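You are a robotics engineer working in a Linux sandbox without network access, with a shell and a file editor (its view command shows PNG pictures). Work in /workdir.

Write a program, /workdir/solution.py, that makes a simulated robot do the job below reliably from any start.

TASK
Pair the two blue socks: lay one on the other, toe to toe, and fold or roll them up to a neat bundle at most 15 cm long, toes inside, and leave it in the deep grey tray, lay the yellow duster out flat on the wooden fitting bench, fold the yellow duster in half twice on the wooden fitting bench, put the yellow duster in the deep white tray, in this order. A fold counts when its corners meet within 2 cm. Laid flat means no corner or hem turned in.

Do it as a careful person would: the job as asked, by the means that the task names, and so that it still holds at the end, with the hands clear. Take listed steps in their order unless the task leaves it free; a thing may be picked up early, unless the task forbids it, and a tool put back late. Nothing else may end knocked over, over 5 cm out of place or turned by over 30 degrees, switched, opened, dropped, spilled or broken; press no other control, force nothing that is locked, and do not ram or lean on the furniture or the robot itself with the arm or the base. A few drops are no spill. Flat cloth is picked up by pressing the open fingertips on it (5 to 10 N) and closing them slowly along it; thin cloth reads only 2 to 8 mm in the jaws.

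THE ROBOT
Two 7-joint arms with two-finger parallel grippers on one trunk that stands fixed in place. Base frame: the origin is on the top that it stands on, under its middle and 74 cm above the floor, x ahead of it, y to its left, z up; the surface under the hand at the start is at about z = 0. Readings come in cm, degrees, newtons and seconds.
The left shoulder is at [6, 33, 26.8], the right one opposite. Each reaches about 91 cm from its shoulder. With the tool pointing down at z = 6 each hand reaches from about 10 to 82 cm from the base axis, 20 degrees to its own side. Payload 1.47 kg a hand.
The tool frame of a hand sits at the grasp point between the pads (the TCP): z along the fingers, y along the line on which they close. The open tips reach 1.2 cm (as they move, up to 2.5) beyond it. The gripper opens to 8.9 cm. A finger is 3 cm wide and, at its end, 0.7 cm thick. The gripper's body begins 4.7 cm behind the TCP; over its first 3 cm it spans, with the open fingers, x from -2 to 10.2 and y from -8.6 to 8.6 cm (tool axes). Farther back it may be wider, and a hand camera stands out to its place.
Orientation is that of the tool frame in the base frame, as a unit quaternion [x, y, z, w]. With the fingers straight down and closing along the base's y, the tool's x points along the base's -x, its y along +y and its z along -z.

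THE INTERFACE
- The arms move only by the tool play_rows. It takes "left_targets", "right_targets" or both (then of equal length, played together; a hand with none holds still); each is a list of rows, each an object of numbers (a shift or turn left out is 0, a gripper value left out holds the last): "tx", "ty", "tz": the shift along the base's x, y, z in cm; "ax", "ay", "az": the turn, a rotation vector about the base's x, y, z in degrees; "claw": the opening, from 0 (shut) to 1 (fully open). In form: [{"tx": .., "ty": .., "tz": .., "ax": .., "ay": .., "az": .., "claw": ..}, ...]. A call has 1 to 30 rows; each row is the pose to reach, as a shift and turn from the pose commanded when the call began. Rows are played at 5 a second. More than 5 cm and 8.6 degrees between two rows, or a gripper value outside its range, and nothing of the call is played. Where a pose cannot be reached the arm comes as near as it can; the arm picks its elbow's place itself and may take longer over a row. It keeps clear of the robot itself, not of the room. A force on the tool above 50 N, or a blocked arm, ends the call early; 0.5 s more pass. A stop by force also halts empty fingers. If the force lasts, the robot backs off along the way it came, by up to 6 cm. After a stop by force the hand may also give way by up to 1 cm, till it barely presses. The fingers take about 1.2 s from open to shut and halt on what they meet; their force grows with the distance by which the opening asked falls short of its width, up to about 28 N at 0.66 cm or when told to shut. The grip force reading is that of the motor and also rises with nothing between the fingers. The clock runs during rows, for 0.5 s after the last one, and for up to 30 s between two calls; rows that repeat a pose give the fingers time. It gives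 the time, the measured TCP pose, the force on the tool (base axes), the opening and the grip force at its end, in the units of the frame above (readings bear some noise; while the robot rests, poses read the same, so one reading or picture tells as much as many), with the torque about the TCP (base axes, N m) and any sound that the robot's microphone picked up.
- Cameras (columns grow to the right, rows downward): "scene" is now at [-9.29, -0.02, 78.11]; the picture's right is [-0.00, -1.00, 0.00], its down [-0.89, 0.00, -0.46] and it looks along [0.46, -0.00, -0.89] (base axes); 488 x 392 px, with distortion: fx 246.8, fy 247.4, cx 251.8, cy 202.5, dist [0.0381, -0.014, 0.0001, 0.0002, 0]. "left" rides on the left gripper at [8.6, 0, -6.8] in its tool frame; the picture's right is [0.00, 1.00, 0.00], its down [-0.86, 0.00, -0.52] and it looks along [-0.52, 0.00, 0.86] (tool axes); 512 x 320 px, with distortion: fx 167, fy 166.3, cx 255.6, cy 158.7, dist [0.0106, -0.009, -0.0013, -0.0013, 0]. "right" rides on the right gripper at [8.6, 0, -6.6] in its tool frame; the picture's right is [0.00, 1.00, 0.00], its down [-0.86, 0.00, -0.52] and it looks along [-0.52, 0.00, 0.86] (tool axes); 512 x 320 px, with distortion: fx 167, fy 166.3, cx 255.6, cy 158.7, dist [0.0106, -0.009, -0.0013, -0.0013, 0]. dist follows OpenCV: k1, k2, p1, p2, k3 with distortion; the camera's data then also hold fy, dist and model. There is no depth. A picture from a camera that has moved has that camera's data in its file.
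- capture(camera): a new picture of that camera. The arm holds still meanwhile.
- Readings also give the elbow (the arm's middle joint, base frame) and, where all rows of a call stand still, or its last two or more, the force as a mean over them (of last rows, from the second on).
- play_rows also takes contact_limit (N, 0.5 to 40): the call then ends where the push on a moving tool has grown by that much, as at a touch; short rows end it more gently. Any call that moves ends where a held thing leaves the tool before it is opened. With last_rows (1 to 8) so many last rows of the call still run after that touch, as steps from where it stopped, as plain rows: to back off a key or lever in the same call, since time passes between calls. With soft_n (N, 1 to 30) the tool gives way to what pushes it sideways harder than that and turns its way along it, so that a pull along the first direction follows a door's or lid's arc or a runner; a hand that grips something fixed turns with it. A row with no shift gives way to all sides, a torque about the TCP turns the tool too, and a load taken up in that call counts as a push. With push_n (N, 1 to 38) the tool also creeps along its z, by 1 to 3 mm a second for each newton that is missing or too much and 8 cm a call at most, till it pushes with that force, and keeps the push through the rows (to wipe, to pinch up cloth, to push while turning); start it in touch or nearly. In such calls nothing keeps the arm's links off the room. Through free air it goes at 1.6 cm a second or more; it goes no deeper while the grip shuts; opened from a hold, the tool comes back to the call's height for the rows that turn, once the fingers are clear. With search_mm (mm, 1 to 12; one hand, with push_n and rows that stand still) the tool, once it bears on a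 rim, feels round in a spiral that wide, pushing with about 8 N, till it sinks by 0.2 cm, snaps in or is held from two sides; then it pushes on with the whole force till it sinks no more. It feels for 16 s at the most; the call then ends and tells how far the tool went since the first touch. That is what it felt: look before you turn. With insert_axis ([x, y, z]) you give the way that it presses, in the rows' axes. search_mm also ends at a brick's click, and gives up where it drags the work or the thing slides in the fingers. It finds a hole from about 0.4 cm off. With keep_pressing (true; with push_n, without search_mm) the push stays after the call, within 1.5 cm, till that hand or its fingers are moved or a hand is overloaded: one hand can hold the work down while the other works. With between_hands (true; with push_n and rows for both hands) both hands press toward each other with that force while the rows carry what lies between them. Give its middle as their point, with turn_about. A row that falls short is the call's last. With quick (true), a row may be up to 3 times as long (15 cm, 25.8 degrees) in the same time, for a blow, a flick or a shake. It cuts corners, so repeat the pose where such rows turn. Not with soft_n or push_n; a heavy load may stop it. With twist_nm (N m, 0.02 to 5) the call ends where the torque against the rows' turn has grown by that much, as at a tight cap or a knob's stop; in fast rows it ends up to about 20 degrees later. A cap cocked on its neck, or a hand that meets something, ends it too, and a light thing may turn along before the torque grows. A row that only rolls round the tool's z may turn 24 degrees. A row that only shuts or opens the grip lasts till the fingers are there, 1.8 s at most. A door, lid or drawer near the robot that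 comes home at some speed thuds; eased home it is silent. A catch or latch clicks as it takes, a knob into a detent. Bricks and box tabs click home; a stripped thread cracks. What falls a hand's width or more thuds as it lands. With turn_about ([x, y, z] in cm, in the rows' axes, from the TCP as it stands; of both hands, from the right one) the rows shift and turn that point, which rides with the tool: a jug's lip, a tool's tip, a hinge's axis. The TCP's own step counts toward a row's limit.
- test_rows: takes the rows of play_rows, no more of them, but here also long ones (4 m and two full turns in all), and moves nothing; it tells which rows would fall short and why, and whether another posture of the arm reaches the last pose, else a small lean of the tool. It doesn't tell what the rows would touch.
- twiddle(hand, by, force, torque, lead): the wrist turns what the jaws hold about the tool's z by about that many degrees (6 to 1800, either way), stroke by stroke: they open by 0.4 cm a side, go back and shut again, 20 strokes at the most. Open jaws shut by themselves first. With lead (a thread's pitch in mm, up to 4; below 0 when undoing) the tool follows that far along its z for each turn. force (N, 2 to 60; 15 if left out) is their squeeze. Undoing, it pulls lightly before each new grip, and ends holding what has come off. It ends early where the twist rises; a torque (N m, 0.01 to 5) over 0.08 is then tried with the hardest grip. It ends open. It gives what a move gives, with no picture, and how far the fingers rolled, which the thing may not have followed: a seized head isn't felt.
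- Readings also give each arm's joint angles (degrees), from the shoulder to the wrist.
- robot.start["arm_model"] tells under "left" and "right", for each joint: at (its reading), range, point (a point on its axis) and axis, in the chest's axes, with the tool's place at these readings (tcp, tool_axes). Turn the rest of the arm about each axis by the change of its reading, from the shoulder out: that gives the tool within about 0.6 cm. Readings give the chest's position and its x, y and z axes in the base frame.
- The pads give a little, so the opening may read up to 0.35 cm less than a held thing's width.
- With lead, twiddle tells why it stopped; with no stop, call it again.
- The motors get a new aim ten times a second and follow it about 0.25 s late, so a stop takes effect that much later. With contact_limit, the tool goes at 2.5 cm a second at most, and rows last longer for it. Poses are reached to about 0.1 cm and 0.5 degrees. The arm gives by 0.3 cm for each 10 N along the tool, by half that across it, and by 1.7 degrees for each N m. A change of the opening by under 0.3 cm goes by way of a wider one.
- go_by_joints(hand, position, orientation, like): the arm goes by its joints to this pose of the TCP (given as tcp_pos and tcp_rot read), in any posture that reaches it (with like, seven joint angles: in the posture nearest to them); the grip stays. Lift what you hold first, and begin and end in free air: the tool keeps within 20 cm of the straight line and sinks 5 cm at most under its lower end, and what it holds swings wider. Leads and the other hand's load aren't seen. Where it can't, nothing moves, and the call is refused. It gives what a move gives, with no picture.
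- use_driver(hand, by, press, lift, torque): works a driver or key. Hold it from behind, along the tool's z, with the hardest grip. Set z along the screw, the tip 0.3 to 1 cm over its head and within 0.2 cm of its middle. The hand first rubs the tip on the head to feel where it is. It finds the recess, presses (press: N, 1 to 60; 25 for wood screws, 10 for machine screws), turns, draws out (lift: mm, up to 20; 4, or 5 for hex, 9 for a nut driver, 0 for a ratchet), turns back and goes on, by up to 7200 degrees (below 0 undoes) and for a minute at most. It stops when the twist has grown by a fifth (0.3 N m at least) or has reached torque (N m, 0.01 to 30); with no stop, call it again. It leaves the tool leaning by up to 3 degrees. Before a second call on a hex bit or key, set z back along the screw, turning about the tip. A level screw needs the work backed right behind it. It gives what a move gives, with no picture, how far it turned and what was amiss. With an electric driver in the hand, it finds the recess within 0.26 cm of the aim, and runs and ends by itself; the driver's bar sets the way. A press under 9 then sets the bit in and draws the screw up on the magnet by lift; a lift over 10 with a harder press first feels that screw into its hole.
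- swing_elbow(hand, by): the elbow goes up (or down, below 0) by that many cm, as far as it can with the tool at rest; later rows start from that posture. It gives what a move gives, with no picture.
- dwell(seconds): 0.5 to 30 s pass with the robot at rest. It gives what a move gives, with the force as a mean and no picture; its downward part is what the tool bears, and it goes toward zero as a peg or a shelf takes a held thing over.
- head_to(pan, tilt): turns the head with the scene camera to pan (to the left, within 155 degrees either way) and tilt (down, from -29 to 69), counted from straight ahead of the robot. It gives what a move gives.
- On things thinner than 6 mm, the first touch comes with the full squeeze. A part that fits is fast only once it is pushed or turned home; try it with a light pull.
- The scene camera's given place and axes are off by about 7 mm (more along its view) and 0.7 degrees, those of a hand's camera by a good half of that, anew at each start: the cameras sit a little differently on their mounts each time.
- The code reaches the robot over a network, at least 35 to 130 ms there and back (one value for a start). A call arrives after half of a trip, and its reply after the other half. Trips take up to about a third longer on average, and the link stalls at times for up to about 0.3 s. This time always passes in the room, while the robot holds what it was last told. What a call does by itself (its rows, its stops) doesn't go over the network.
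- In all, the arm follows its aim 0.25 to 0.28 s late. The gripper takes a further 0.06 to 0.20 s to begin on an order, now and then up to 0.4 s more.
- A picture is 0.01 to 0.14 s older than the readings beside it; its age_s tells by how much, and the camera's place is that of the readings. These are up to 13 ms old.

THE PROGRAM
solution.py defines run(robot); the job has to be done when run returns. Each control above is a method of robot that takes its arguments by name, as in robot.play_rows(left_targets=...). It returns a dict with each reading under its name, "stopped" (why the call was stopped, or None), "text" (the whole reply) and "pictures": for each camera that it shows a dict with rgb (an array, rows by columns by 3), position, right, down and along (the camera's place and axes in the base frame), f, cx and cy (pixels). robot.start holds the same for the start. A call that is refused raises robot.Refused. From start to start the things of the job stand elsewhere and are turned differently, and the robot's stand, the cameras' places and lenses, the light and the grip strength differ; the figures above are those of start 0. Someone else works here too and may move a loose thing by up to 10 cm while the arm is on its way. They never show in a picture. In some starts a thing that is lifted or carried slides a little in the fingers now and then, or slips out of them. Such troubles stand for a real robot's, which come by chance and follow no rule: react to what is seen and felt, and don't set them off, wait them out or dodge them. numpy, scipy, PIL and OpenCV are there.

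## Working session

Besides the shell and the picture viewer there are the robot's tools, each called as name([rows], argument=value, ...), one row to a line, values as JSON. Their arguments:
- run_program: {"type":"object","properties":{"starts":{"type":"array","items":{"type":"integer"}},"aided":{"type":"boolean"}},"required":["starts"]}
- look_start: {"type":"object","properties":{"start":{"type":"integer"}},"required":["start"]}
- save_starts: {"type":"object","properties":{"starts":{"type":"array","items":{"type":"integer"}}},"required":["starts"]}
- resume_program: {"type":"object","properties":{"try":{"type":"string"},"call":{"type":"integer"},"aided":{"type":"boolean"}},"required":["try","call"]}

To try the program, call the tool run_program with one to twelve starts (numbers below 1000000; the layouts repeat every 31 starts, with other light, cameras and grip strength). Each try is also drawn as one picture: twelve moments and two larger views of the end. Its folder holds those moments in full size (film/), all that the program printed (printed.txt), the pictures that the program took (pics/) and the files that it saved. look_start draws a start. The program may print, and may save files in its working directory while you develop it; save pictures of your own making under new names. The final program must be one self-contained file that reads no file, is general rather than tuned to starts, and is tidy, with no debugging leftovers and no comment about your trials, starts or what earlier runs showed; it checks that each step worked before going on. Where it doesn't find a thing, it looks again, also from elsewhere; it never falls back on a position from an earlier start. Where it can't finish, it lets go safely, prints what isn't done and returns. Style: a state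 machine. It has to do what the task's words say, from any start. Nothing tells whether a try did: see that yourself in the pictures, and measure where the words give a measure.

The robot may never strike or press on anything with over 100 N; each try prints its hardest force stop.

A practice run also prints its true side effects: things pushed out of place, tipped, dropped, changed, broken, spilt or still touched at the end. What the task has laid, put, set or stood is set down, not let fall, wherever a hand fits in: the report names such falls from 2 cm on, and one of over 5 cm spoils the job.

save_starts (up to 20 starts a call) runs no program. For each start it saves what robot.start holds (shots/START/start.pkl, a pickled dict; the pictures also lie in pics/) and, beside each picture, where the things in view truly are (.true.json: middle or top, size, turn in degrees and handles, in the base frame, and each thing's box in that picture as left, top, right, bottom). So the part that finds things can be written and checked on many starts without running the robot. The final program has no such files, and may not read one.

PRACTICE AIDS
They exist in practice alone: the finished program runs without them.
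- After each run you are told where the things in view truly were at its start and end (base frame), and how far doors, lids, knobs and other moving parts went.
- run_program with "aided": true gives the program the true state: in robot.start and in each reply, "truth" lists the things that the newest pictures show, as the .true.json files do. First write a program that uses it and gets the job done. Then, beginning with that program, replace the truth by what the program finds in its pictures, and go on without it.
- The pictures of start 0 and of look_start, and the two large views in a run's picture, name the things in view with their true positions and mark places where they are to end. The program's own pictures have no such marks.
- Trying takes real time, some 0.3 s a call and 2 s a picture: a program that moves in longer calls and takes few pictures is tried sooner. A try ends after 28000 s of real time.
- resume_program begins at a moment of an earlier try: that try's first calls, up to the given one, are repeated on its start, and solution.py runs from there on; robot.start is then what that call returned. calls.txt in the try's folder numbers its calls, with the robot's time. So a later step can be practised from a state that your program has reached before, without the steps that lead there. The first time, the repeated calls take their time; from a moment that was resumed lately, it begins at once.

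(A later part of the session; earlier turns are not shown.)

```bash
cd /workdir; cat src/c_arms.py
```

```text
# --------------------------------------------------------------------------------------------
# Arms
# --------------------------------------------------------------------------------------------

PRESS = 0.45                # how far a pinch presses beyond the first touch
EMPTY = 0.15                # shut jaws that read less hold nothing
SWEEP = 11                  # poses at which a move by the joints is checked


class Arms:
    """Moves, pinches and looks with either hand or both. Paths are given as {hand: [Pose, ...]}."""

    def __init__(self, robot):
        self.robot = robot
        self.room = None
        self.reading = robot.start
        self.aim = {hand: self.measured(hand) for hand in HANDS}
        self.turn = {hand: self.turn_by_joints(hand) for hand in HANDS}
        self.opening = {hand: OPEN for hand in HANDS}
        self.mount_errors = {hand: [] for hand in HANDS}

    def measured(self, hand):
        return np.array(self.reading[hand + "_tcp_pos"], float), Rotation.from_quat(self.reading[hand + "_tcp_rot"])

    def joints(self, hand):
        return np.array(self.reading[hand + "_joint angles"], float)

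    def turn_by_joints(self, hand):
        """Roughly the hand's turn, counted the way that its wrist is wound."""
        outward = heading(self.measured(hand)[0][:2] - SHOULDER[hand][:2])
        return outward + self.joints(hand)[6] * SIGN[hand]

    def force(self, hand):
        return np.array(self.reading.get(hand + "_mean force", self.reading[hand + "_ft_force"]), float)

    def width(self, hand):
        return float(self.reading[hand + "_gripper_width"])

    def holds(self, hand):
        return self.opening[hand] == 0.0

    def pose(self, hand):
        pose = Pose.of_tool(*self.aim[hand], self.opening[hand])
        return replace(pose, turn=wrap(pose.turn, self.turn[hand]))

    def poses(self):
        return {hand: self.pose(hand) for hand in HANDS}

    def move(self, control, goals, **arguments):
        """Calls one of the robot's controls and returns why it stopped short of the goals, if it did."""
        try:
            self.reading = control(**arguments)
        except self.robot.Refused as refusal:
            raise NoWay(f"a move was refused: {refusal}")
        stopped = self.reading["stopped"]
        for hand in set(HANDS) - set(goals):
            if norm(self.measured(hand)[0] - self.aim[hand][0]) > 0.8:
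                self.aim[hand] = self.measured(hand)
        for hand, goal in goals.items():
            position, rotation = self.measured(hand)
            miss = norm(position - goal.tcp(self.opening[hand]))
            if stopped or miss > 0.8 or np.degrees((rotation * goal.rotation().inv()).magnitude()) > 3:
                self.aim[hand], self.turn[hand] = (position, rotation), self.turn_by_joints(hand)
            else:
                self.aim[hand], self.turn[hand] = (goal.tcp(self.opening[hand]), goal.rotation()), goal.turn
            if miss > 2.0 and not stopped:
                stopped = f"the {hand} hand fell short"
        return stopped

    def play(self, rows, openings=None, **options):
        """Plays rows of poses, as many for each hand, with the jaws' opening for each row if it is to
        change. Returns why they were stopped, if they were."""
        def row(hand, pose, opening):
            position, rotation = self.aim[hand]
            values = (*(pose.tcp(opening) - position), *(pose.rotation() * rotation.inv()).as_rotvec(degrees=True), opening / OPEN)
            return dict(zip(("tx", "ty", "tz", "ax", "ay", "az", "claw"), map(float, values)))

        rows = {hand: list(zip(poses, repeat(self.opening[hand]) if openings is None else openings)) for hand, poses in rows.items()}
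        for first in range(0, len(next(iter(rows.values()))), 30):
            part = {hand: steps[first:first + 30] for hand, steps in rows.items()}
            targets = {hand + "_targets": [row(hand, *step) for step in steps] for hand, steps in part.items()}
            self.opening.update({hand: steps[-1][1] for hand, steps in part.items()})
            stopped = self.move(self.robot.play_rows, {hand: steps[-1][0] for hand, steps in part.items()}, **targets, **options)
            if stopped:
                return stopped
        return None

    def glide(self, paths, step=4.4):
        """Moves through the poses, step cm a row at most. Both hands pass their poses together."""
        rows = self.room.rows(self.poses(), paths, step)
        for hand in rows:
            self.check_clear(hand, Pose.stacked(rows[hand]), alone=len(paths) == 1)
        stopped = self.play(rows)
        if stopped:
            raise Setback(stopped)

    def feel(self, goals, step, force):
        """Moves toward the goals until a hand meets that much resistance; tells whether one did."""
        stopped = self.play(in_rows(self.poses(), {hand: [goal] for hand, goal in goals.items()}, step), contact_limit=force)
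        if stopped and "as much as was asked" not in stopped:
            raise Setback(stopped)
        return bool(stopped)

    def swing(self, hand, goal):
        """Goes to a pose by the joints, which also sets the elbow straight up."""
        self.check_clear(hand, self.swept(hand, self.pose(hand), goal), alone=True)
        stopped = self.move(self.robot.go_by_joints, {hand: goal}, hand=hand, position=goal.tcp(self.opening[hand]).tolist(),
                            orientation=goal.rotation().as_quat().tolist(), like=[float(q) for q in Arm(hand, goal).joints])
        if stopped:
            raise Setback(stopped)

    @staticmethod
    def swept(hand, start, goal):
        """The poses that a move by the joints passes."""
        return Pose.of_joints(hand, np.linspace(Arm(hand, start).joints, Arm(hand, goal).joints, SWEEP))

    def check_clear(self, hand, poses, alone):
        now, then, other = Arm(hand, self.pose(hand)), Arm(hand, poses), Arm(OTHER[hand], self.pose(OTHER[hand]))
        if self.room.off_walls(then).min() < min(self.room.off_walls(now), 0.0) - 0.6:
            raise NoWay(f"the {hand} arm would touch a wall")
        if alone and then.gap(other).min() < min(now.gap(other), 0.0) - 1.5:
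            raise NoWay(f"the {hand} arm would touch the other")

    def route(self, hand, goal, other_pose):
        """The way to a goal, direct or by one pose between, that keeps most clear, and how cramped it is."""
        start, base, other = self.pose(hand), SHOULDER[hand][:2], Arm(OTHER[hand], other_pose)
        start = replace(start, z=max(start.z, CLEAR))

        def cramped(a, b):
            poses = self.swept(hand, a, b)
            bow = np.hypot(norm(poses.xy - np.linspace(*poses.xy[[0, -1]], SWEEP)), poses.z - np.linspace(*poses.z[[0, -1]], SWEEP))
            gaps = Arm(hand, poses).gap(other)[1:]
            lacks = (0.5 - self.room.margin(hand, poses)[1:-1], 2.5 - gaps, (8.0 - gaps) / 30, (bow - 16.0) / 2, CLEAR - 2.0 - poses.z)
            return sum(np.maximum(lack, 0.0).sum() for lack in lacks) + norm(a.xy - b.xy) / 100

        ways = [(cramped(start, goal), [goal])]
        for share in (0.0, 0.5, 1.0) if ways[0][0] > 1.0 else ():
            bearing = (1 - share) * heading(start.xy - base) + share * heading(goal.xy - base)
            roll = (Arm(hand, start).roll + Arm(hand, goal).roll) / 2
            for reach in (29.0, 37.0, 45.0, 53.0, 61.0):
                between = Pose(base + unit(bearing) * reach, CLEAR, bearing + roll)
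                stop = 1.0 + max(0.5 - self.room.margin(hand, between), 0.0)
                ways.append((stop + cramped(start, between) + cramped(between, goal), [between, goal]))
        return min(ways, key=lambda way: way[0])

    def travel(self, goals, openings=()):
        """Takes hands through free air to their goals, one after the other, and a hand without one home."""
        goals = {hand: self.room.within_reach(hand, replace(goal, z=max(goal.z, CLEAR))) for hand, goal in goals.items()}
        jaws = {**self.opening, **dict(openings)}
        goals = {**self.room.home, **goals}
        now = self.poses()
        rising = {hand: [replace(now[hand], z=max(now[hand].z, CLEAR))] for hand in HANDS
                  if now[hand].z < CLEAR - 1.0 or jaws[hand] != self.opening[hand]}
        if rising:
            self.opening.update(jaws)
            self.glide(rising)
        orders = sorted(OTHER.items(), key=lambda order: self.route(order[0], goals[order[0]], now[order[1]])[0]
                        + self.route(order[1], goals[order[1]], goals[order[0]])[0])
        for order in orders:
            try:
                for hand in order:
                    if len(in_rows(self.poses(), {hand: [goals[hand]]}, 0.5)[hand]) > 1 or abs(self.joints(hand)[2]) > 15:
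                        for pose in self.route(hand, goals[hand], self.pose(OTHER[hand]))[1]:
                            self.swing(hand, pose)
                return
            except NoWay:
                continue
        for hand in orders[0]:
            self.glide({hand: self.route(hand, goals[hand], self.pose(OTHER[hand]))[1]})

    def straighten(self, hand):
        """Brings an arm out of whatever posture it has: low into the nearest roomy place, then elbow up."""
        now = self.pose(hand)
        xy = Grid(now.xy, 36.0, 3.0).points.reshape(-1, 2)
        bearing = heading(xy - SHOULDER[hand][:2])
        places = Pose(xy, CLEAR + 3.0, bearing + np.clip(now.turn - bearing, 10 - ROLL_LIMIT, ROLL_LIMIT - 10))
        room = np.minimum(self.room.margin(hand, places), Arm(hand, places).gap(Arm(OTHER[hand], self.pose(OTHER[hand]))))
        place = places.at(np.argmax(np.minimum(room, 2.0) - norm(xy - now.xy) / 20))
        self.glide({hand: [place]})
        if Arm(hand, place).centres[2, 2] > self.reading[hand + "_elbow"][2] + 1.0:
            self.move(self.robot.swing_elbow, {}, hand=hand, by=20.0)
        self.swing(hand, place)

    def run_jaws(self, poses, openings):
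        stopped = self.play(poses, openings)
        if stopped:
            raise Setback(stopped)

    def set_jaws(self, poses, opening, rest=1):
        """Slowly opens or closes the jaws with the fingertips kept at their height, then rests for some rows."""
        now = min(max(self.width(hand) for hand in poses), OPEN)
        openings = [*np.linspace(now, opening, 2 + int(abs(opening - now) / 0.9)), *[opening] * rest]
        self.run_jaws({hand: [pose] * len(openings) for hand, pose in poses.items()}, openings)

    def touch(self, grips, top):
        """Lowers the fingertips onto cloth that is no higher than top; returns how high each hand met it."""
        self.glide({hand: [replace(grip, z=top + 0.3)] for hand, grip in grips.items()}, 3.0)
        heights = {}
        for hand, grip in grips.items():
            self.feel({hand: replace(grip, z=-0.3)}, 0.4, 3.5)
            heights[hand] = Pose.of_tool(*self.measured(hand), self.opening[hand]).z
        return heights

    def pinch(self, grips, top, press=PRESS):
        """Presses the open fingertips on cloth and closes them along it."""
        heights = self.touch(grips, top)
        self.set_jaws({hand: replace(grip, z=max(heights[hand] - press, 0.03)) for hand, grip in grips.items()}, 0.0, rest=2)
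        self.check_hold(grips)

    def scoop(self, grips, inward, flap):
        """Takes layers of cloth by their edge: one fingertip presses them down and stays, while the
        other sweeps the edge in along the bench."""
        heights = self.touch(grips, flap.top)

        def pose(hand, width):
            tilt = min(np.degrees(np.arcsin(np.clip((heights[hand] - flap.sink) / (width + FINGER_END), 0.0, 1.0))), 22.0)
            return by_finger(grips[hand].xy + inward * flap.opening / 2, heights[hand] - flap.press, inward, grips[hand].turn, tilt, width)

        widths = [*np.linspace(flap.opening, flap.thickness, 2 + int((flap.opening - flap.thickness) / flap.pace)), *[flap.thickness] * 4]
        down = in_rows(self.poses(), {hand: [pose(hand, flap.opening)] * 2 for hand in grips}, 0.5)
        self.run_jaws(down, None)
        self.run_jaws({hand: [pose(hand, width) for width in widths] for hand in grips}, widths[:-4] + [0.0] * 4)
        self.check_hold(grips)

    def check_hold(self, hands):
        for hand in hands:
            if self.width(hand) < EMPTY:
                raise Setback(f"the {hand} hand holds nothing")

    def let_go(self, hands, opening):
        poses = {hand: self.pose(hand) for hand in hands}
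        self.set_jaws(poses, opening)
        self.glide({hand: [pose.shifted(up=3), pose.shifted(up=8)] for hand, pose in poses.items()}, 2.7)

    def open_from(self, hand, still, opening):
        """Opens the jaws so that the finger on one side stays where it is."""
        pose, now = self.pose(hand), self.width(hand)
        across = pose.axes()[1] * np.sign(pose.axes()[1][:2] @ still)
        widths = [*np.linspace(now, opening, 2 + int((opening - now) / 0.6)), opening]
        self.run_jaws({hand: [pose.shifted(across[:2] * (now - width) / 2, across[2] * (now - width) / 2) for width in widths]}, widths)

    def scene(self, pan, tilt=66.0):
        self.move(self.robot.head_to, {}, pan=pan, tilt=tilt)
        return self.picture("scene")

    def picture(self, camera):
        view = View(self.robot.capture(camera=camera)["pictures"][camera])
        if camera != "scene":
            self.correct(view, camera)
            view.block(Arm(OTHER[camera], self.pose(OTHER[camera])))
            for base in SHOULDER.values():
                view.block(Balls([[*base[:2], z] for z in (3, 9, 15, 21, 27)], [6.0, 6.0, 6.5, 8.5, 10.0]))
        if self.room:
            view.balance(self.room.bench)
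        return view

    def correct(self, view, hand):
        tcp, rotation = self.measured(hand)
        if self.width(hand) > OPEN - 0.1:
            error = view.mount_error(tcp, rotation)
            if error is not None:
                self.mount_errors[hand].append(error)
        if self.mount_errors[hand]:
            view.position = view.position + rotation.apply(np.median(self.mount_errors[hand], axis=0))
        view.block_fingers(tcp, rotation, self.width(hand))

    def lookout(self, hand, box):
        """A pose from which a hand's camera has a box on the bench in view, clear of its fingers, and its cost."""
        options, marks = [], np.c_[box.corners(), np.zeros(4)]
        now, outward = self.pose(hand), direction(box.centre - SHOULDER[hand][:2])
        for height, slant, roll in product((36.0, 44.0), (0, 8, -8, 16, -16, 24, -24, 32), np.arange(-135.0, 136.0, 22.5)):
            turn = heading(outward) + roll
            pose = Pose(np.zeros(2), 0.0, turn, unit(turn) * 13.0 + outward * slant)
            camera = np.r_[box.centre - outward * height * np.tan(np.radians(slant)), height]
            tip = camera - pose.tcp(OPEN) - pose.rotation().apply(CAMERA_IN_TOOL)
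            pose = replace(pose, xy=tip[:2], z=tip[2])
            right, down, along = CAMERA_AXES @ pose.rotation().inv().apply(marks - camera).T
            cut = np.max([np.abs(right) - 1.4 * along, -down - 0.88 * along, down - 0.13 * along, np.zeros(4)])
            cost = (cut + height / 8 + abs(slant) / 4 + abs(turn - now.turn) / 90 + norm(pose.xy - now.xy) / 40
                    - 100 * min(self.room.margin(hand, pose, alone=True), 1.5))
            options.append((cost, pose))
        cost, pose = min(options, key=lambda option: option[0])
        return cost + 2 * self.route(hand, pose, self.room.home[OTHER[hand]])[0], hand, pose

    def look(self, box):
        """A picture of a part of the bench from above; by the hand that is holding something, if one is."""
        holding = [hand for hand in HANDS if self.holds(hand)]
        _, hand, pose = min((self.lookout(hand, box) for hand in holding or HANDS), key=lambda option: option[0])
        self.travel({hand: pose, OTHER[hand]: self.room.aside(OTHER[hand], box, Arm(hand, pose))}, {} if holding else {hand: OPEN})
        return self.picture(hand)
```

```bash
cd /workdir; cat src/d_plans.py
```

```text
# --------------------------------------------------------------------------------------------
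# Plans for the duster
# --------------------------------------------------------------------------------------------

SIDE = 30.0                 # room to allow for the laid-out duster
RUN_UP = 5.0                # how far its hem is dragged when it is laid
HANG = 30.0                 # height at which it is held up
CORNER_JAWS = 4.0           # opening for a pinch at a corner
OVERHANG = 0.5              # how far outside a hem the outer finger starts
SIDE_IN = 1.2               # how far from the hem beside it a corner is pinched
SKEW = 1.15                 # by which the first fold is laid askew, since the outer layer needs more length in the second
RIM_ROOM = 0.5              # how far the gripper is to stay from a tray's walls


@dataclass
class Flap:
    """How layers of cloth are taken by their edge and let go again."""
    bite: float             # from the edge to the finger that presses on them
    top: float              # the most that they may stand over the bench
    press: float            # how far they are pressed down
    thickness: float        # in the shut jaws
    short: float = 0.0      # how far short of the edge's place the jaws stop
    height: float = 2.0     # of the fingertips when they let go
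    lean: float = 0.0       # of the fingers then, back toward the crease
    jaws: float = 4.0       # the opening that lets go
    overhang: float = OVERHANG
    sink: float = 0.35
    pace: float = 0.5
    aside: float = 0.0

    @property
    def opening(self):
        return self.bite + self.overhang

    def grip(self, hand, edge, inward, side):
        return unwound(hand, Pose(edge + inward * (self.bite - self.overhang) / 2, 0.0, heading(inward) + side))


FLAT = Flap(bite=4.5, top=1.0, press=0.3, thickness=0.6, short=4.25, height=1.8, jaws=4.5, sink=0.3)
HALVED = Flap(bite=6.5, top=1.5, press=0.45, thickness=1.1, short=7.0, height=2.4, sink=0.3, aside=-1.0, pace=0.4)
QUARTERED = Flap(bite=5.0, top=4.0, press=0.4, thickness=1.4, height=1.8, overhang=1.5, sink=0.2)
TOES = Flap(bite=4.0, top=1.8, press=0.3, thickness=0.6, short=4.0, height=2.0, lean=30.0, sink=0.3)
HEELS = Flap(bite=5.5, top=3.0, press=0.35, thickness=1.0, short=3.5, height=3.0, lean=20.0)
BUNDLE = Flap(bite=8.0, top=4.0, press=0.5, thickness=1.8, height=2.2, sink=0.5)


def corner_grip(corner, toward, turn_side):
    """The pinch at a corner that closes across the hem which leads most nearly toward a heading."""
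    hem = max((turned(corner.inward, a) for a in (-45, 45)), key=lambda leg: leg @ toward)
    close = np.sqrt(2) * corner.inward - hem
    return Pose(corner.xy + close * (CORNER_JAWS / 2 - OVERHANG) + hem * SIDE_IN, 0.0, heading(hem * turn_side))


def path_score(room, hand, grip, path):
    """How well one arm can pinch and then follow a path: zero at best."""
    return 3 * min(room.margin(hand, grip, alone=True) - 1.0, 0.0) + room.ease_of({hand: grip}, {hand: path})


def upright_margin(room, hand, xy, axis):
    """The margin for pinching at points with the camera one way or the other along an axis."""
    return np.max([room.margin(hand, unwound(hand, Pose(xy, 0.0, heading(axis * side)))) for side in (-1, 1)], axis=0)


def carry_margin(room, hand, xy, z, axis):
    """The same for carrying, where the hand may lean at a small cost."""
    leans = [room.leaning(hand, unwound(hand, Pose(xy, z, heading(axis * side)))) for side in (-1, 1)]
    return np.max([np.minimum(margin, 1.0) - norm(lean) / 60 for lean, margin in leans], axis=0)


def pair_score(room, stages):
    """How well both arms can take the poses of a two-handed move. The first poses are pinches."""
    scores = []
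    for number, poses in enumerate(stages):
        if number == 0:
            scores += [3 * np.minimum(room.margin(hand, pose), 1.0) - 3 for hand, pose in poses.items()]
        else:
            leans = {hand: room.leaning(hand, pose) for hand, pose in poses.items()}
            scores += [3 * np.minimum(margin, 0.0) - norm(lean) / 30 for lean, margin in leans.values()]
            poses = {hand: replace(pose, lean=leans[hand][0]) for hand, pose in poses.items()}
        scores.append(np.minimum(Arm("left", poses["left"]).gap(Arm("right", poses["right"])) - 3.0, 0.0))
    return np.min(np.broadcast_arrays(*scores), axis=0)


class Sites:
    """Places where both hands can lay the duster out and fold it, with a score for each."""

    def __init__(self, room, keep=500):
        x, y, angle = (v.ravel() for v in np.meshgrid(np.arange(10.0, 75.0, 2.0), np.arange(-45.0, 60.0, 2.0), np.arange(0.0, 360.0, 7.5)))
        centre, ahead = np.stack([x, y], -1), unit(angle)
        across = left_of(ahead) * np.sign(ahead[:, :1])
        use = (across[:, 1] > 0.45) & (room.free(centre) > SIDE / 2)
        centre, ahead, across = centre[use], ahead[use], across[use]
        rim = [(a, b) for a in np.linspace(-SIDE / 2 - RUN_UP / 2, SIDE / 2, 7) for b in np.linspace(-SIDE / 2, SIDE / 2, 7)]
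        clear = np.min([room.free(centre + ahead * a + across * b) for a, b in rim], axis=0)
        use = clear > 1.0
        centre, ahead, across, clear = centre[use], ahead[use], across[use], clear[use]

        def both(margin, along, *z):
            return np.min([margin(room, hand, centre + ahead * along + across * SIGN[hand] * (SIDE / 2 - SIDE_IN), *z, across)
                           for hand in HANDS], axis=0)

        pinch = [both(upright_margin, end * (SIDE / 2 - 1.5)) for end in (1, -1)]
        reach = [both(carry_margin, end * (SIDE / 2 - 2.0), 1.0) for end in (1, -1)]
        lay = np.minimum(both(carry_margin, -SIDE / 2 - RUN_UP, HANG), reach[0])
        fold = np.maximum(np.minimum(pinch[0], reach[1]), np.minimum(pinch[1], reach[0]))
        score = (3 * lay + 3 * np.minimum(fold, 1.0) + np.clip(pinch, -3.0, 2.5).sum(axis=0) / 2
                 + 0.7 * np.minimum(clear, 6.0) + 2 * across[:, 1])
        best = np.concatenate([np.nonzero(way)[0][np.argsort(-score[way])[:keep // 2]] for way in (ahead[:, 0] > 0, ahead[:, 0] <= 0)])
        self.centre, self.ahead, self.across = centre[best], ahead[best], across[best]
        self.score = score[best] - score.max(initial=-np.inf)


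@dataclass
class Spread:
    """How to take the duster by two corners and lay it out."""
    grips: dict
    turns: dict
    centre: np.ndarray
    ahead: np.ndarray
    across: np.ndarray
    height: float = HANG    # at which it is carried there

    def held(self, along, z, gap):
        return {hand: Pose(self.centre + self.ahead * along + self.across * SIGN[hand] * gap / 2, z, self.turns[hand]) for hand in HANDS}

    def hanging(self, gap):
        return self.held(-SIDE / 2 - RUN_UP, HANG, gap)

    def carry(self, grips):
        """The paths from the pinches to where the duster hangs."""
        hem = grips["left"].xy - grips["right"].xy
        gap, swing = norm(hem) - 1.0, wrap(heading(self.across) - heading(hem))
        hang, paths = self.hanging(gap), {hand: [] for hand in HANDS}
        for share, z in ((0.0, 3.0), (0.4, min(self.height, HANG - 5.0)), (0.7, self.height), (1.0, self.height), (1.0, HANG)):
            poses = {hand: grips[hand].toward(hang[hand], share) for hand in HANDS}
            middle = (poses["left"].xy + poses["right"].xy) / 2
            for hand in HANDS:
                paths[hand].append(Pose(middle + unit(heading(hem) + share * swing) * SIGN[hand] * gap / 2, z, poses[hand].turn))
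        return paths

    def lay(self, gap):
        """The paths that trail the hanging duster onto the bench."""
        start, end = -SIDE / 2 - RUN_UP, SIDE / 2 - 1.5
        steps = ((start + 3.0, HANG - 4.5), (end - 17.0, 17.0), (end - 3.0, 3.5), (end, 0.9))
        return {hand: [self.held(along, z, gap)[hand] for along, z in steps] for hand in HANDS}

    def ease(self, room):
        carry, lay, taut = self.carry(self.grips), self.lay(SIDE - 3.0), self.hanging(SIDE - 1.0)
        return room.ease_of(self.grips, {hand: [*carry[hand], taut[hand], *lay[hand]] for hand in HANDS}) - (HANG - self.height) / 10


def spreads(room, sites, corners):
    """The most promising ways to lay the duster out by the corner for each hand, each as its rough
    score, the part of it that does not depend on the arms' reach, and the plan."""
    hem = direction(corners["left"].xy - corners["right"].xy)
    swing = wrap(heading(sites.across) - heading(hem))
    body = np.sign(cross(hem, corners["left"].inward + corners["right"].inward))
    flipped = body * cross(sites.across, sites.ahead) > 0
    for sides in ((-1, -1), (1, -1), (1, 1), (-1, 1)):
        grips = {hand: unwound(hand, corner_grip(corners[hand], -SIGN[hand] * hem, side)) for hand, side in zip(HANDS, sides)}
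        pinch = pair_score(room, [grips])
        if pinch < -4:
            continue
        turns = {hand: wrap(heading(sites.across), grips[hand].turn + swing, 180.0) for hand in HANDS}
        ways = Spread(grips, turns, sites.centre, sites.ahead, sites.across)
        hang = ways.hanging(norm(grips["left"].xy - grips["right"].xy) - 1.0)
        halfway = {hand: replace(grips[hand].toward(hang[hand], 0.4), z=CLEAR) for hand in HANDS}
        merit = (pinch + sites.score + 10 * corners["left"].quality() * corners["right"].quality()
                 - 4.0 * flipped - np.abs(swing) / 90 - norm(hang["left"].xy - grips["left"].xy) / 60)
        score = merit + 2 * pair_score(room, [grips, halfway, hang, ways.held(SIDE / 2 - 1.5, 1.0, SIDE - 2 * SIDE_IN)])
        for i in np.argsort(-score)[:4]:
            yield score[i], merit[i], Spread(grips, {hand: turns[hand][i] for hand in HANDS}, sites.centre[i], sites.ahead[i], sites.across[i])


def plan_spread(room, sites, corners):
    """The best way to lay the duster out by two corners that seem to share a hem; None if there is none."""
    ways = []
    for left, right in permutations([corner for corner in corners if corner.quality() > 0.2], 2):
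        hem = left.xy - right.xy
        skew = max(abs(wrap(heading(left.inward) - heading(-hem))), abs(wrap(heading(right.inward) - heading(hem))))
        same_side = cross(hem, left.inward) * cross(hem, right.inward) > 0
        if 19 < norm(hem) < 33 and direction(hem)[1] > 0.1 and same_side and skew < 100:
            ways += spreads(room, sites, {"left": left, "right": right})
    plans = []
    for _, merit, plan in sorted(ways, key=lambda way: -way[0])[:8]:
        for height in (HANG, 22.0, 15.0):
            ease = replace(plan, height=height).ease(room)
            if ease > -3.5 and merit > -9.0:
                plans.append((merit + 2 * ease, replace(plan, height=height)))
                break
    return best(plans)[1] if plans else None


def fold_path(grip, goal, end_height, end_lean=0.0):
    """The arc along which a pinched hem is carried over to a goal."""
    way = goal - grip.xy
    return [Pose(grip.xy + way * share, max(rise * norm(way), end_height + lift), grip.turn,
                 grip.lean * (1 - share) - direction(way) * end_lean * share)
            for share, rise, lift in ((0.03, 0.0, 1.5), (0.25, 0.28, 0.0), (0.5, 0.38, 0.0), (0.75, 0.28, 0.0), (0.95, 0.0, 2.0), (1.0, 0.0, 0.0))]


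def plan_first_fold(room, corners):
    """The best hem to carry over with both hands: the way that it goes, the grips and their goals."""
    plans = []
    for i, order in product(range(4), (1, -1)):
        source = dict(zip(HANDS, (corners[i].xy, corners[(i + 1) % 4].xy)[::order]))
        target = dict(zip(HANDS, (corners[i - 1].xy, corners[(i + 2) % 4].xy)[::order]))
        hem, over = direction(source["left"] - source["right"]), direction(sum(target[hand] - source[hand] for hand in HANDS))
        goals = {hand: target[hand] - over * FLAT.short - SIGN[hand] * hem * SIDE_IN for hand in HANDS}
        for sides in product((-90, 90), repeat=2) if hem[1] > 0.2 else ():
            grips = {hand: FLAT.grip(hand, source[hand] - SIGN[hand] * hem * SIDE_IN, over, side) for hand, side in zip(HANDS, sides)}
            paths = {hand: fold_path(grips[hand], goals[hand], FLAT.height) for hand in HANDS}
            score = pair_score(room, [grips] + [{hand: paths[hand][k] for hand in HANDS} for k in (2, -1)])
            plans.append((score + 0.3 * hem[1], over, grips, goals))
    return best(plans)[1:]


def plan_flap(room, flap, edge, inward, place):
    """The best way to carry an edge over to a place: its score, the hand, the grip and the goal."""
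    plans, goal = [], place - direction(place - edge) * flap.short
    for hand, side in product(HANDS, (-90, 90)):
        grip = flap.grip(hand, edge, inward, side)
        rims = room.off_rims(replace(grip, lean=inward * 8.0), flap.opening)
        score = path_score(room, hand, grip, fold_path(grip, goal, flap.height, flap.lean)) + 10 * min(rims - RIM_ROOM, 0.0)
        plans.append((score - abs(Arm(hand, grip).roll) / 300, hand, grip, goal))
    return best(plans)


def plan_drag(room, corner):
    """The best way to pull the duster along by a corner, so that it opens and comes to lie where
    both hands reach it: its score, the hand, the pinch and the pose at which the pull ends."""
    ends = Grid((40.0, 10.0), 48.0, 4.0).points.reshape(-1, 2)
    ends = ends[(room.free(ends) > 5.0) & (norm(ends - corner.xy) > 20.0)]
    length, way = norm(ends - corner.xy), direction(ends - corner.xy)
    tails = ends - 24.0 * way
    leftward = way[:, 1:] > 0
    reach = np.minimum(upright_margin(room, "left", np.where(leftward, ends, tails), way),
                       upright_margin(room, "right", np.where(leftward, tails, ends), way))
    lying = np.min([room.free(ends - way * back) - width for back, width in ((0, 6), (8, 10), (16, 14), (24, 14))], axis=0)
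    passing = np.min([room.off_obstacles(ends - way * length[:, None] * share) for share in np.linspace(0, 0.8, 9)], axis=0)
    score = (np.minimum(reach, 4.0) + 0.6 * np.minimum(lying, 0.0) + 0.3 * np.minimum(passing - 12.0, 0.0)
             - 1.5 * (way @ corner.inward) + 2 * np.abs(way[:, 1]) - np.abs(length - 38.0) / 12)
    plans = []
    for hand in HANDS:
        for leg, side in ((45, 1), (45, -1), (-45, 1), (-45, -1)):
            grip = unwound(hand, corner_grip(corner, turned(corner.inward, leg), side))
            end = Pose(ends, 1.0, grip.turn + wrap(heading(-way) - heading(corner.inward)))
            margins = [room.leaning(hand, replace(end, z=z), alone=True)[1] for z in (1.0, CLEAR)]
            total = score + 8 * (min(room.margin(hand, grip, alone=True), room.off_rims(grip, CORNER_JAWS), 0.5) + np.minimum(np.min(margins, axis=0), 0.5))
            plans.append((total.max() - abs(Arm(hand, grip).roll) / 300, hand, grip, end.at(total.argmax())))
    return best(plans)


# --------------------------------------------------------------------------------------------
# Plans for the socks and the trays
# --------------------------------------------------------------------------------------------

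TOE_GRIP = (3.9, 2.7)       # back from the toe and toward the sole: the sock hangs straight from there
TOE_JAWS = 3.0
TOE_SHRINK = 0.6            # by which the pinch leaves a toe shorter
TOES_SHORT = 6.0            # how far short of the cuffs the toes are laid
TOES_ASIDE = 2.0            # and how far toward the heels' side


def hanging_path(grip, rise, place, lay):
    """Peels a sock off the bench along one heading, and lays it down along another with its held end at a place."""
    up = [(1, 4, 5), (9, 12, 15), (22, 25, 30), (32, 37, 45)]
    down = [(35, 37, 45), (35, 35.5, 45), (20, 21.5, 35), (7, 8.5, 25), (0, 1.2, 20)]
    return [Pose(start.xy + unit(way) * along, z, start.turn, unit(way) * lean)
            for start, way, steps in ((grip, rise, up), (place, lay, down)) for along, z, lean in steps]


@dataclass
class Stack:
    """How one hand lays the upper sock on the lower."""
    hand: str
    grip: Pose
    upper: Sock
    lower: Sock

    def path(self, grip):
        upper, lower = self.upper, self.lower
        place = Pose(lower.on_foot(*TOE_GRIP) + lower.foot * TOE_SHRINK, 0.0, grip.turn + wrap(heading(lower.chord) - heading(upper.chord)))
        return hanging_path(grip, heading(upper.chord), place, heading(lower.chord))

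    def cramped(self, room):
        """The socks whose toes lie too near a tray, each with the hand's lean there and the other sock."""
        ends = ((self.lower, 20.0, self.upper), (self.upper, 0.0, self.lower))
        return [(sock, lean, other) for sock, lean, other in ends if toe_room(room, sock, lean) < RIM_ROOM]


def plan_stack(room, socks):
    """The best way to lay one sock on the other."""
    plans = []
    for hand, side, (upper, lower) in product(HANDS, (-90, 90), (socks, socks[::-1])):
        plan = Stack(hand, unwound(hand, Pose(upper.on_foot(*TOE_GRIP), 0.0, heading(upper.chord) + side)), upper, lower)
        score = path_score(room, hand, plan.grip, plan.path(plan.grip)) + min(room.free(lower.shape.outline).min(), 6.0) / 2
        plans.append((score - abs(Arm(hand, plan.grip).roll) / 300, plan))
    return best(plans)[1]


def plan_lay_out(room, end, inward, sock):
    """The best way to take a sock by an end and lay it out where it lay before: the hand, the pinch and the path."""
    plans = []
    for hand, side in product(HANDS, (-90, 90)):
        grip = unwound(hand, Pose(end + inward * 2.5, 0.0, heading(inward) + side))
        place = Pose(sock.on_foot(*TOE_GRIP), 0.0, grip.turn + wrap(heading(sock.chord) - heading(inward)))
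        path = hanging_path(grip, heading(inward), place, heading(sock.chord))
        plans.append((path_score(room, hand, grip, path) + 10 * min(room.off_rims(grip, TOE_JAWS), 0.0), hand, grip, path))
    return best(plans)[1:]


def toe_room(room, sock, lean, shift=np.zeros(2)):
    """How far the gripper is from the trays when it holds a sock's toe on the bench."""
    return room.off_rims(Pose(sock.on_foot(*TOE_GRIP) + shift, 0.0, heading(sock.chord) + 90, sock.chord * lean), TOE_JAWS)


def plan_draw(room, sock, lean, other):
    """The best way to draw a sock along by its cuff till its toe has room: the hand, the pinch and the shift."""
    shifts = (np.arange(2.0, 12.0)[:, None, None] * unit(heading(sock.chord) + np.arange(-30.0, 31.0, 5.0))).reshape(-1, 2)
    outlines = sock.shape.outline[::5] + shifts[:, None]
    score = (5 * np.minimum(toe_room(room, sock, lean, shifts - 0.5 * direction(shifts)), RIM_ROOM + 0.2) - norm(shifts) / 5
             + np.minimum(room.free(outlines).min(axis=1), 0.5) - np.abs(cross(sock.chord, shifts)) / 3
             + 2 * np.minimum(other.shape.distance(outlines).min(axis=1), 0.8))
    plans = []
    for hand in HANDS:
        xy = sock.cuff - sock.leg * 2.5
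        grip = room.within_reach(hand, Pose(xy, 0.0, heading(xy - SHOULDER[hand][:2])))
        total = score + 3 * np.minimum(room.leaning(hand, grip.shifted(shifts, 1.0), alone=True)[1], 0.0) + path_score(room, hand, grip, [grip])
        plans.append((total.max(), hand, grip, shifts[total.argmax()]))
    return best(plans)[1:]


def lay_path(place, inward, hanging):
    """Lowers what hangs from the jaws and draws it back, so that it comes to lie along inward from a place."""
    return [replace(place, xy=place.xy + inward * ahead, z=place.z + up)
            for ahead, up in ((hanging - 1.0, max(hanging + 2.0, 8.0)), (hanging - 1.5, hanging - 1.5), (0.4 * hanging, 0.55 * hanging), (0.0, 0.0))]


def comb_path(place, inward, hanging):
    """Draws what hangs from the jaws over a tray's rim and down into it, so that all its layers trail along inward from a place."""
    return [replace(place, xy=place.xy + inward * ahead, z=z)
            for ahead, z in ((hanging + 6.0, hanging + 2.0), (hanging + 1.0, hanging - 0.5), (hanging - 3.5, 6.0), (hanging - 6.0, 3.0), (0.0, place.z))]


def plan_place(room, hand, tray, flap, size, side, path):
    """The best way to lay something that is held by an edge square in a tray: its score, the pose
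    at which it is let go, and the way that it lies from there. size is its length and width."""
    slack = np.maximum((TRAY_SIDE - size) / 2 - 2.0, 0.0)
    along, across, angle, tilt = (v.ravel() for v in np.meshgrid(*(np.linspace(-1, 1, 5) * most for most in slack),
                                                                 tray.angle + np.arange(4) * 90.0, np.arange(-20.0, 21.0, 5.0)))
    inward, turn = unit(angle), angle + side
    xy = tray.centre + inward * (along + flap.bite - (size[0] + flap.thickness) / 2)[:, None] + left_of(inward) * across[:, None]
    poses = unwound(hand, Pose(xy, flap.height, turn, unit(turn) * tilt[:, None]))
    margin = np.min([room.margin(hand, pose, alone=True) for pose in path(poses, inward, size[0] - flap.bite)], axis=0)
    rims = room.off_rims(poses.shifted(-inward * (flap.jaws - flap.thickness) / 2), flap.jaws)
    score = (3 * np.minimum(margin - 0.5, 0.0) + 5 * np.minimum(rims - RIM_ROOM, 0.0) - np.abs(tilt) / 10 - np.hypot(along, across) / 3
             - np.abs(Arm(hand, poses).roll) / 300)
    return score.max(), poses.at(score.argmax()), inward[score.argmax()]


def plan_stow(room, flap, edge, inward, size, tray, path):
    """The best way to take something by an edge to a tray: its score, the hand, the grip and the camera's side."""
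    plans = []
    for hand, side in product(HANDS, (-90, 90)):
        grip = flap.grip(hand, edge, inward, side)
        rims = room.off_rims(replace(grip, lean=inward * 12.0), flap.opening)
        score = (path_score(room, hand, grip, [grip.shifted(up=CLEAR)]) + 10 * min(rims - RIM_ROOM, 0.0)
                 + plan_place(room, hand, tray, flap, size, side, path)[0])
        plans.append((score - abs(Arm(hand, grip).roll) / 300, hand, grip, side))
    return best(plans)


def plan_lift(room, xy, opening):
    """The best hand and pinch for lifting cloth straight up from a point."""
    plans = []
    for hand in HANDS:
        grips = unwound(hand, Pose(xy, 0.0, np.arange(0.0, 360.0, 15.0)))
        score = (3 * np.minimum(room.margin(hand, grips, alone=True), 1.0) + 10 * np.minimum(room.off_rims(grips, opening), RIM_ROOM)
                 - np.abs(Arm(hand, grips).roll) / 300)
        plans.append((score.max(), hand, grips.at(score.argmax())))
    return best(plans)[1:]


def plan_rest(room, hand, near, z):
    """The pose at a height over the clear place near a point on which a hand can best set cloth down."""
    xy = Grid(near, 60.0, 3.0).points.reshape(-1, 2)
    poses = Pose(xy, 1.0, heading(xy - SHOULDER[hand][:2]))
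    margin = np.minimum(room.margin(hand, poses, alone=True), room.leaning(hand, replace(poses, z=z), alone=True)[1])
    return replace(poses.at(np.argmax(np.minimum(room.free(xy), 14.0) + 5 * np.minimum(margin, 0.5) - norm(xy - near) / 10)), z=z)
```

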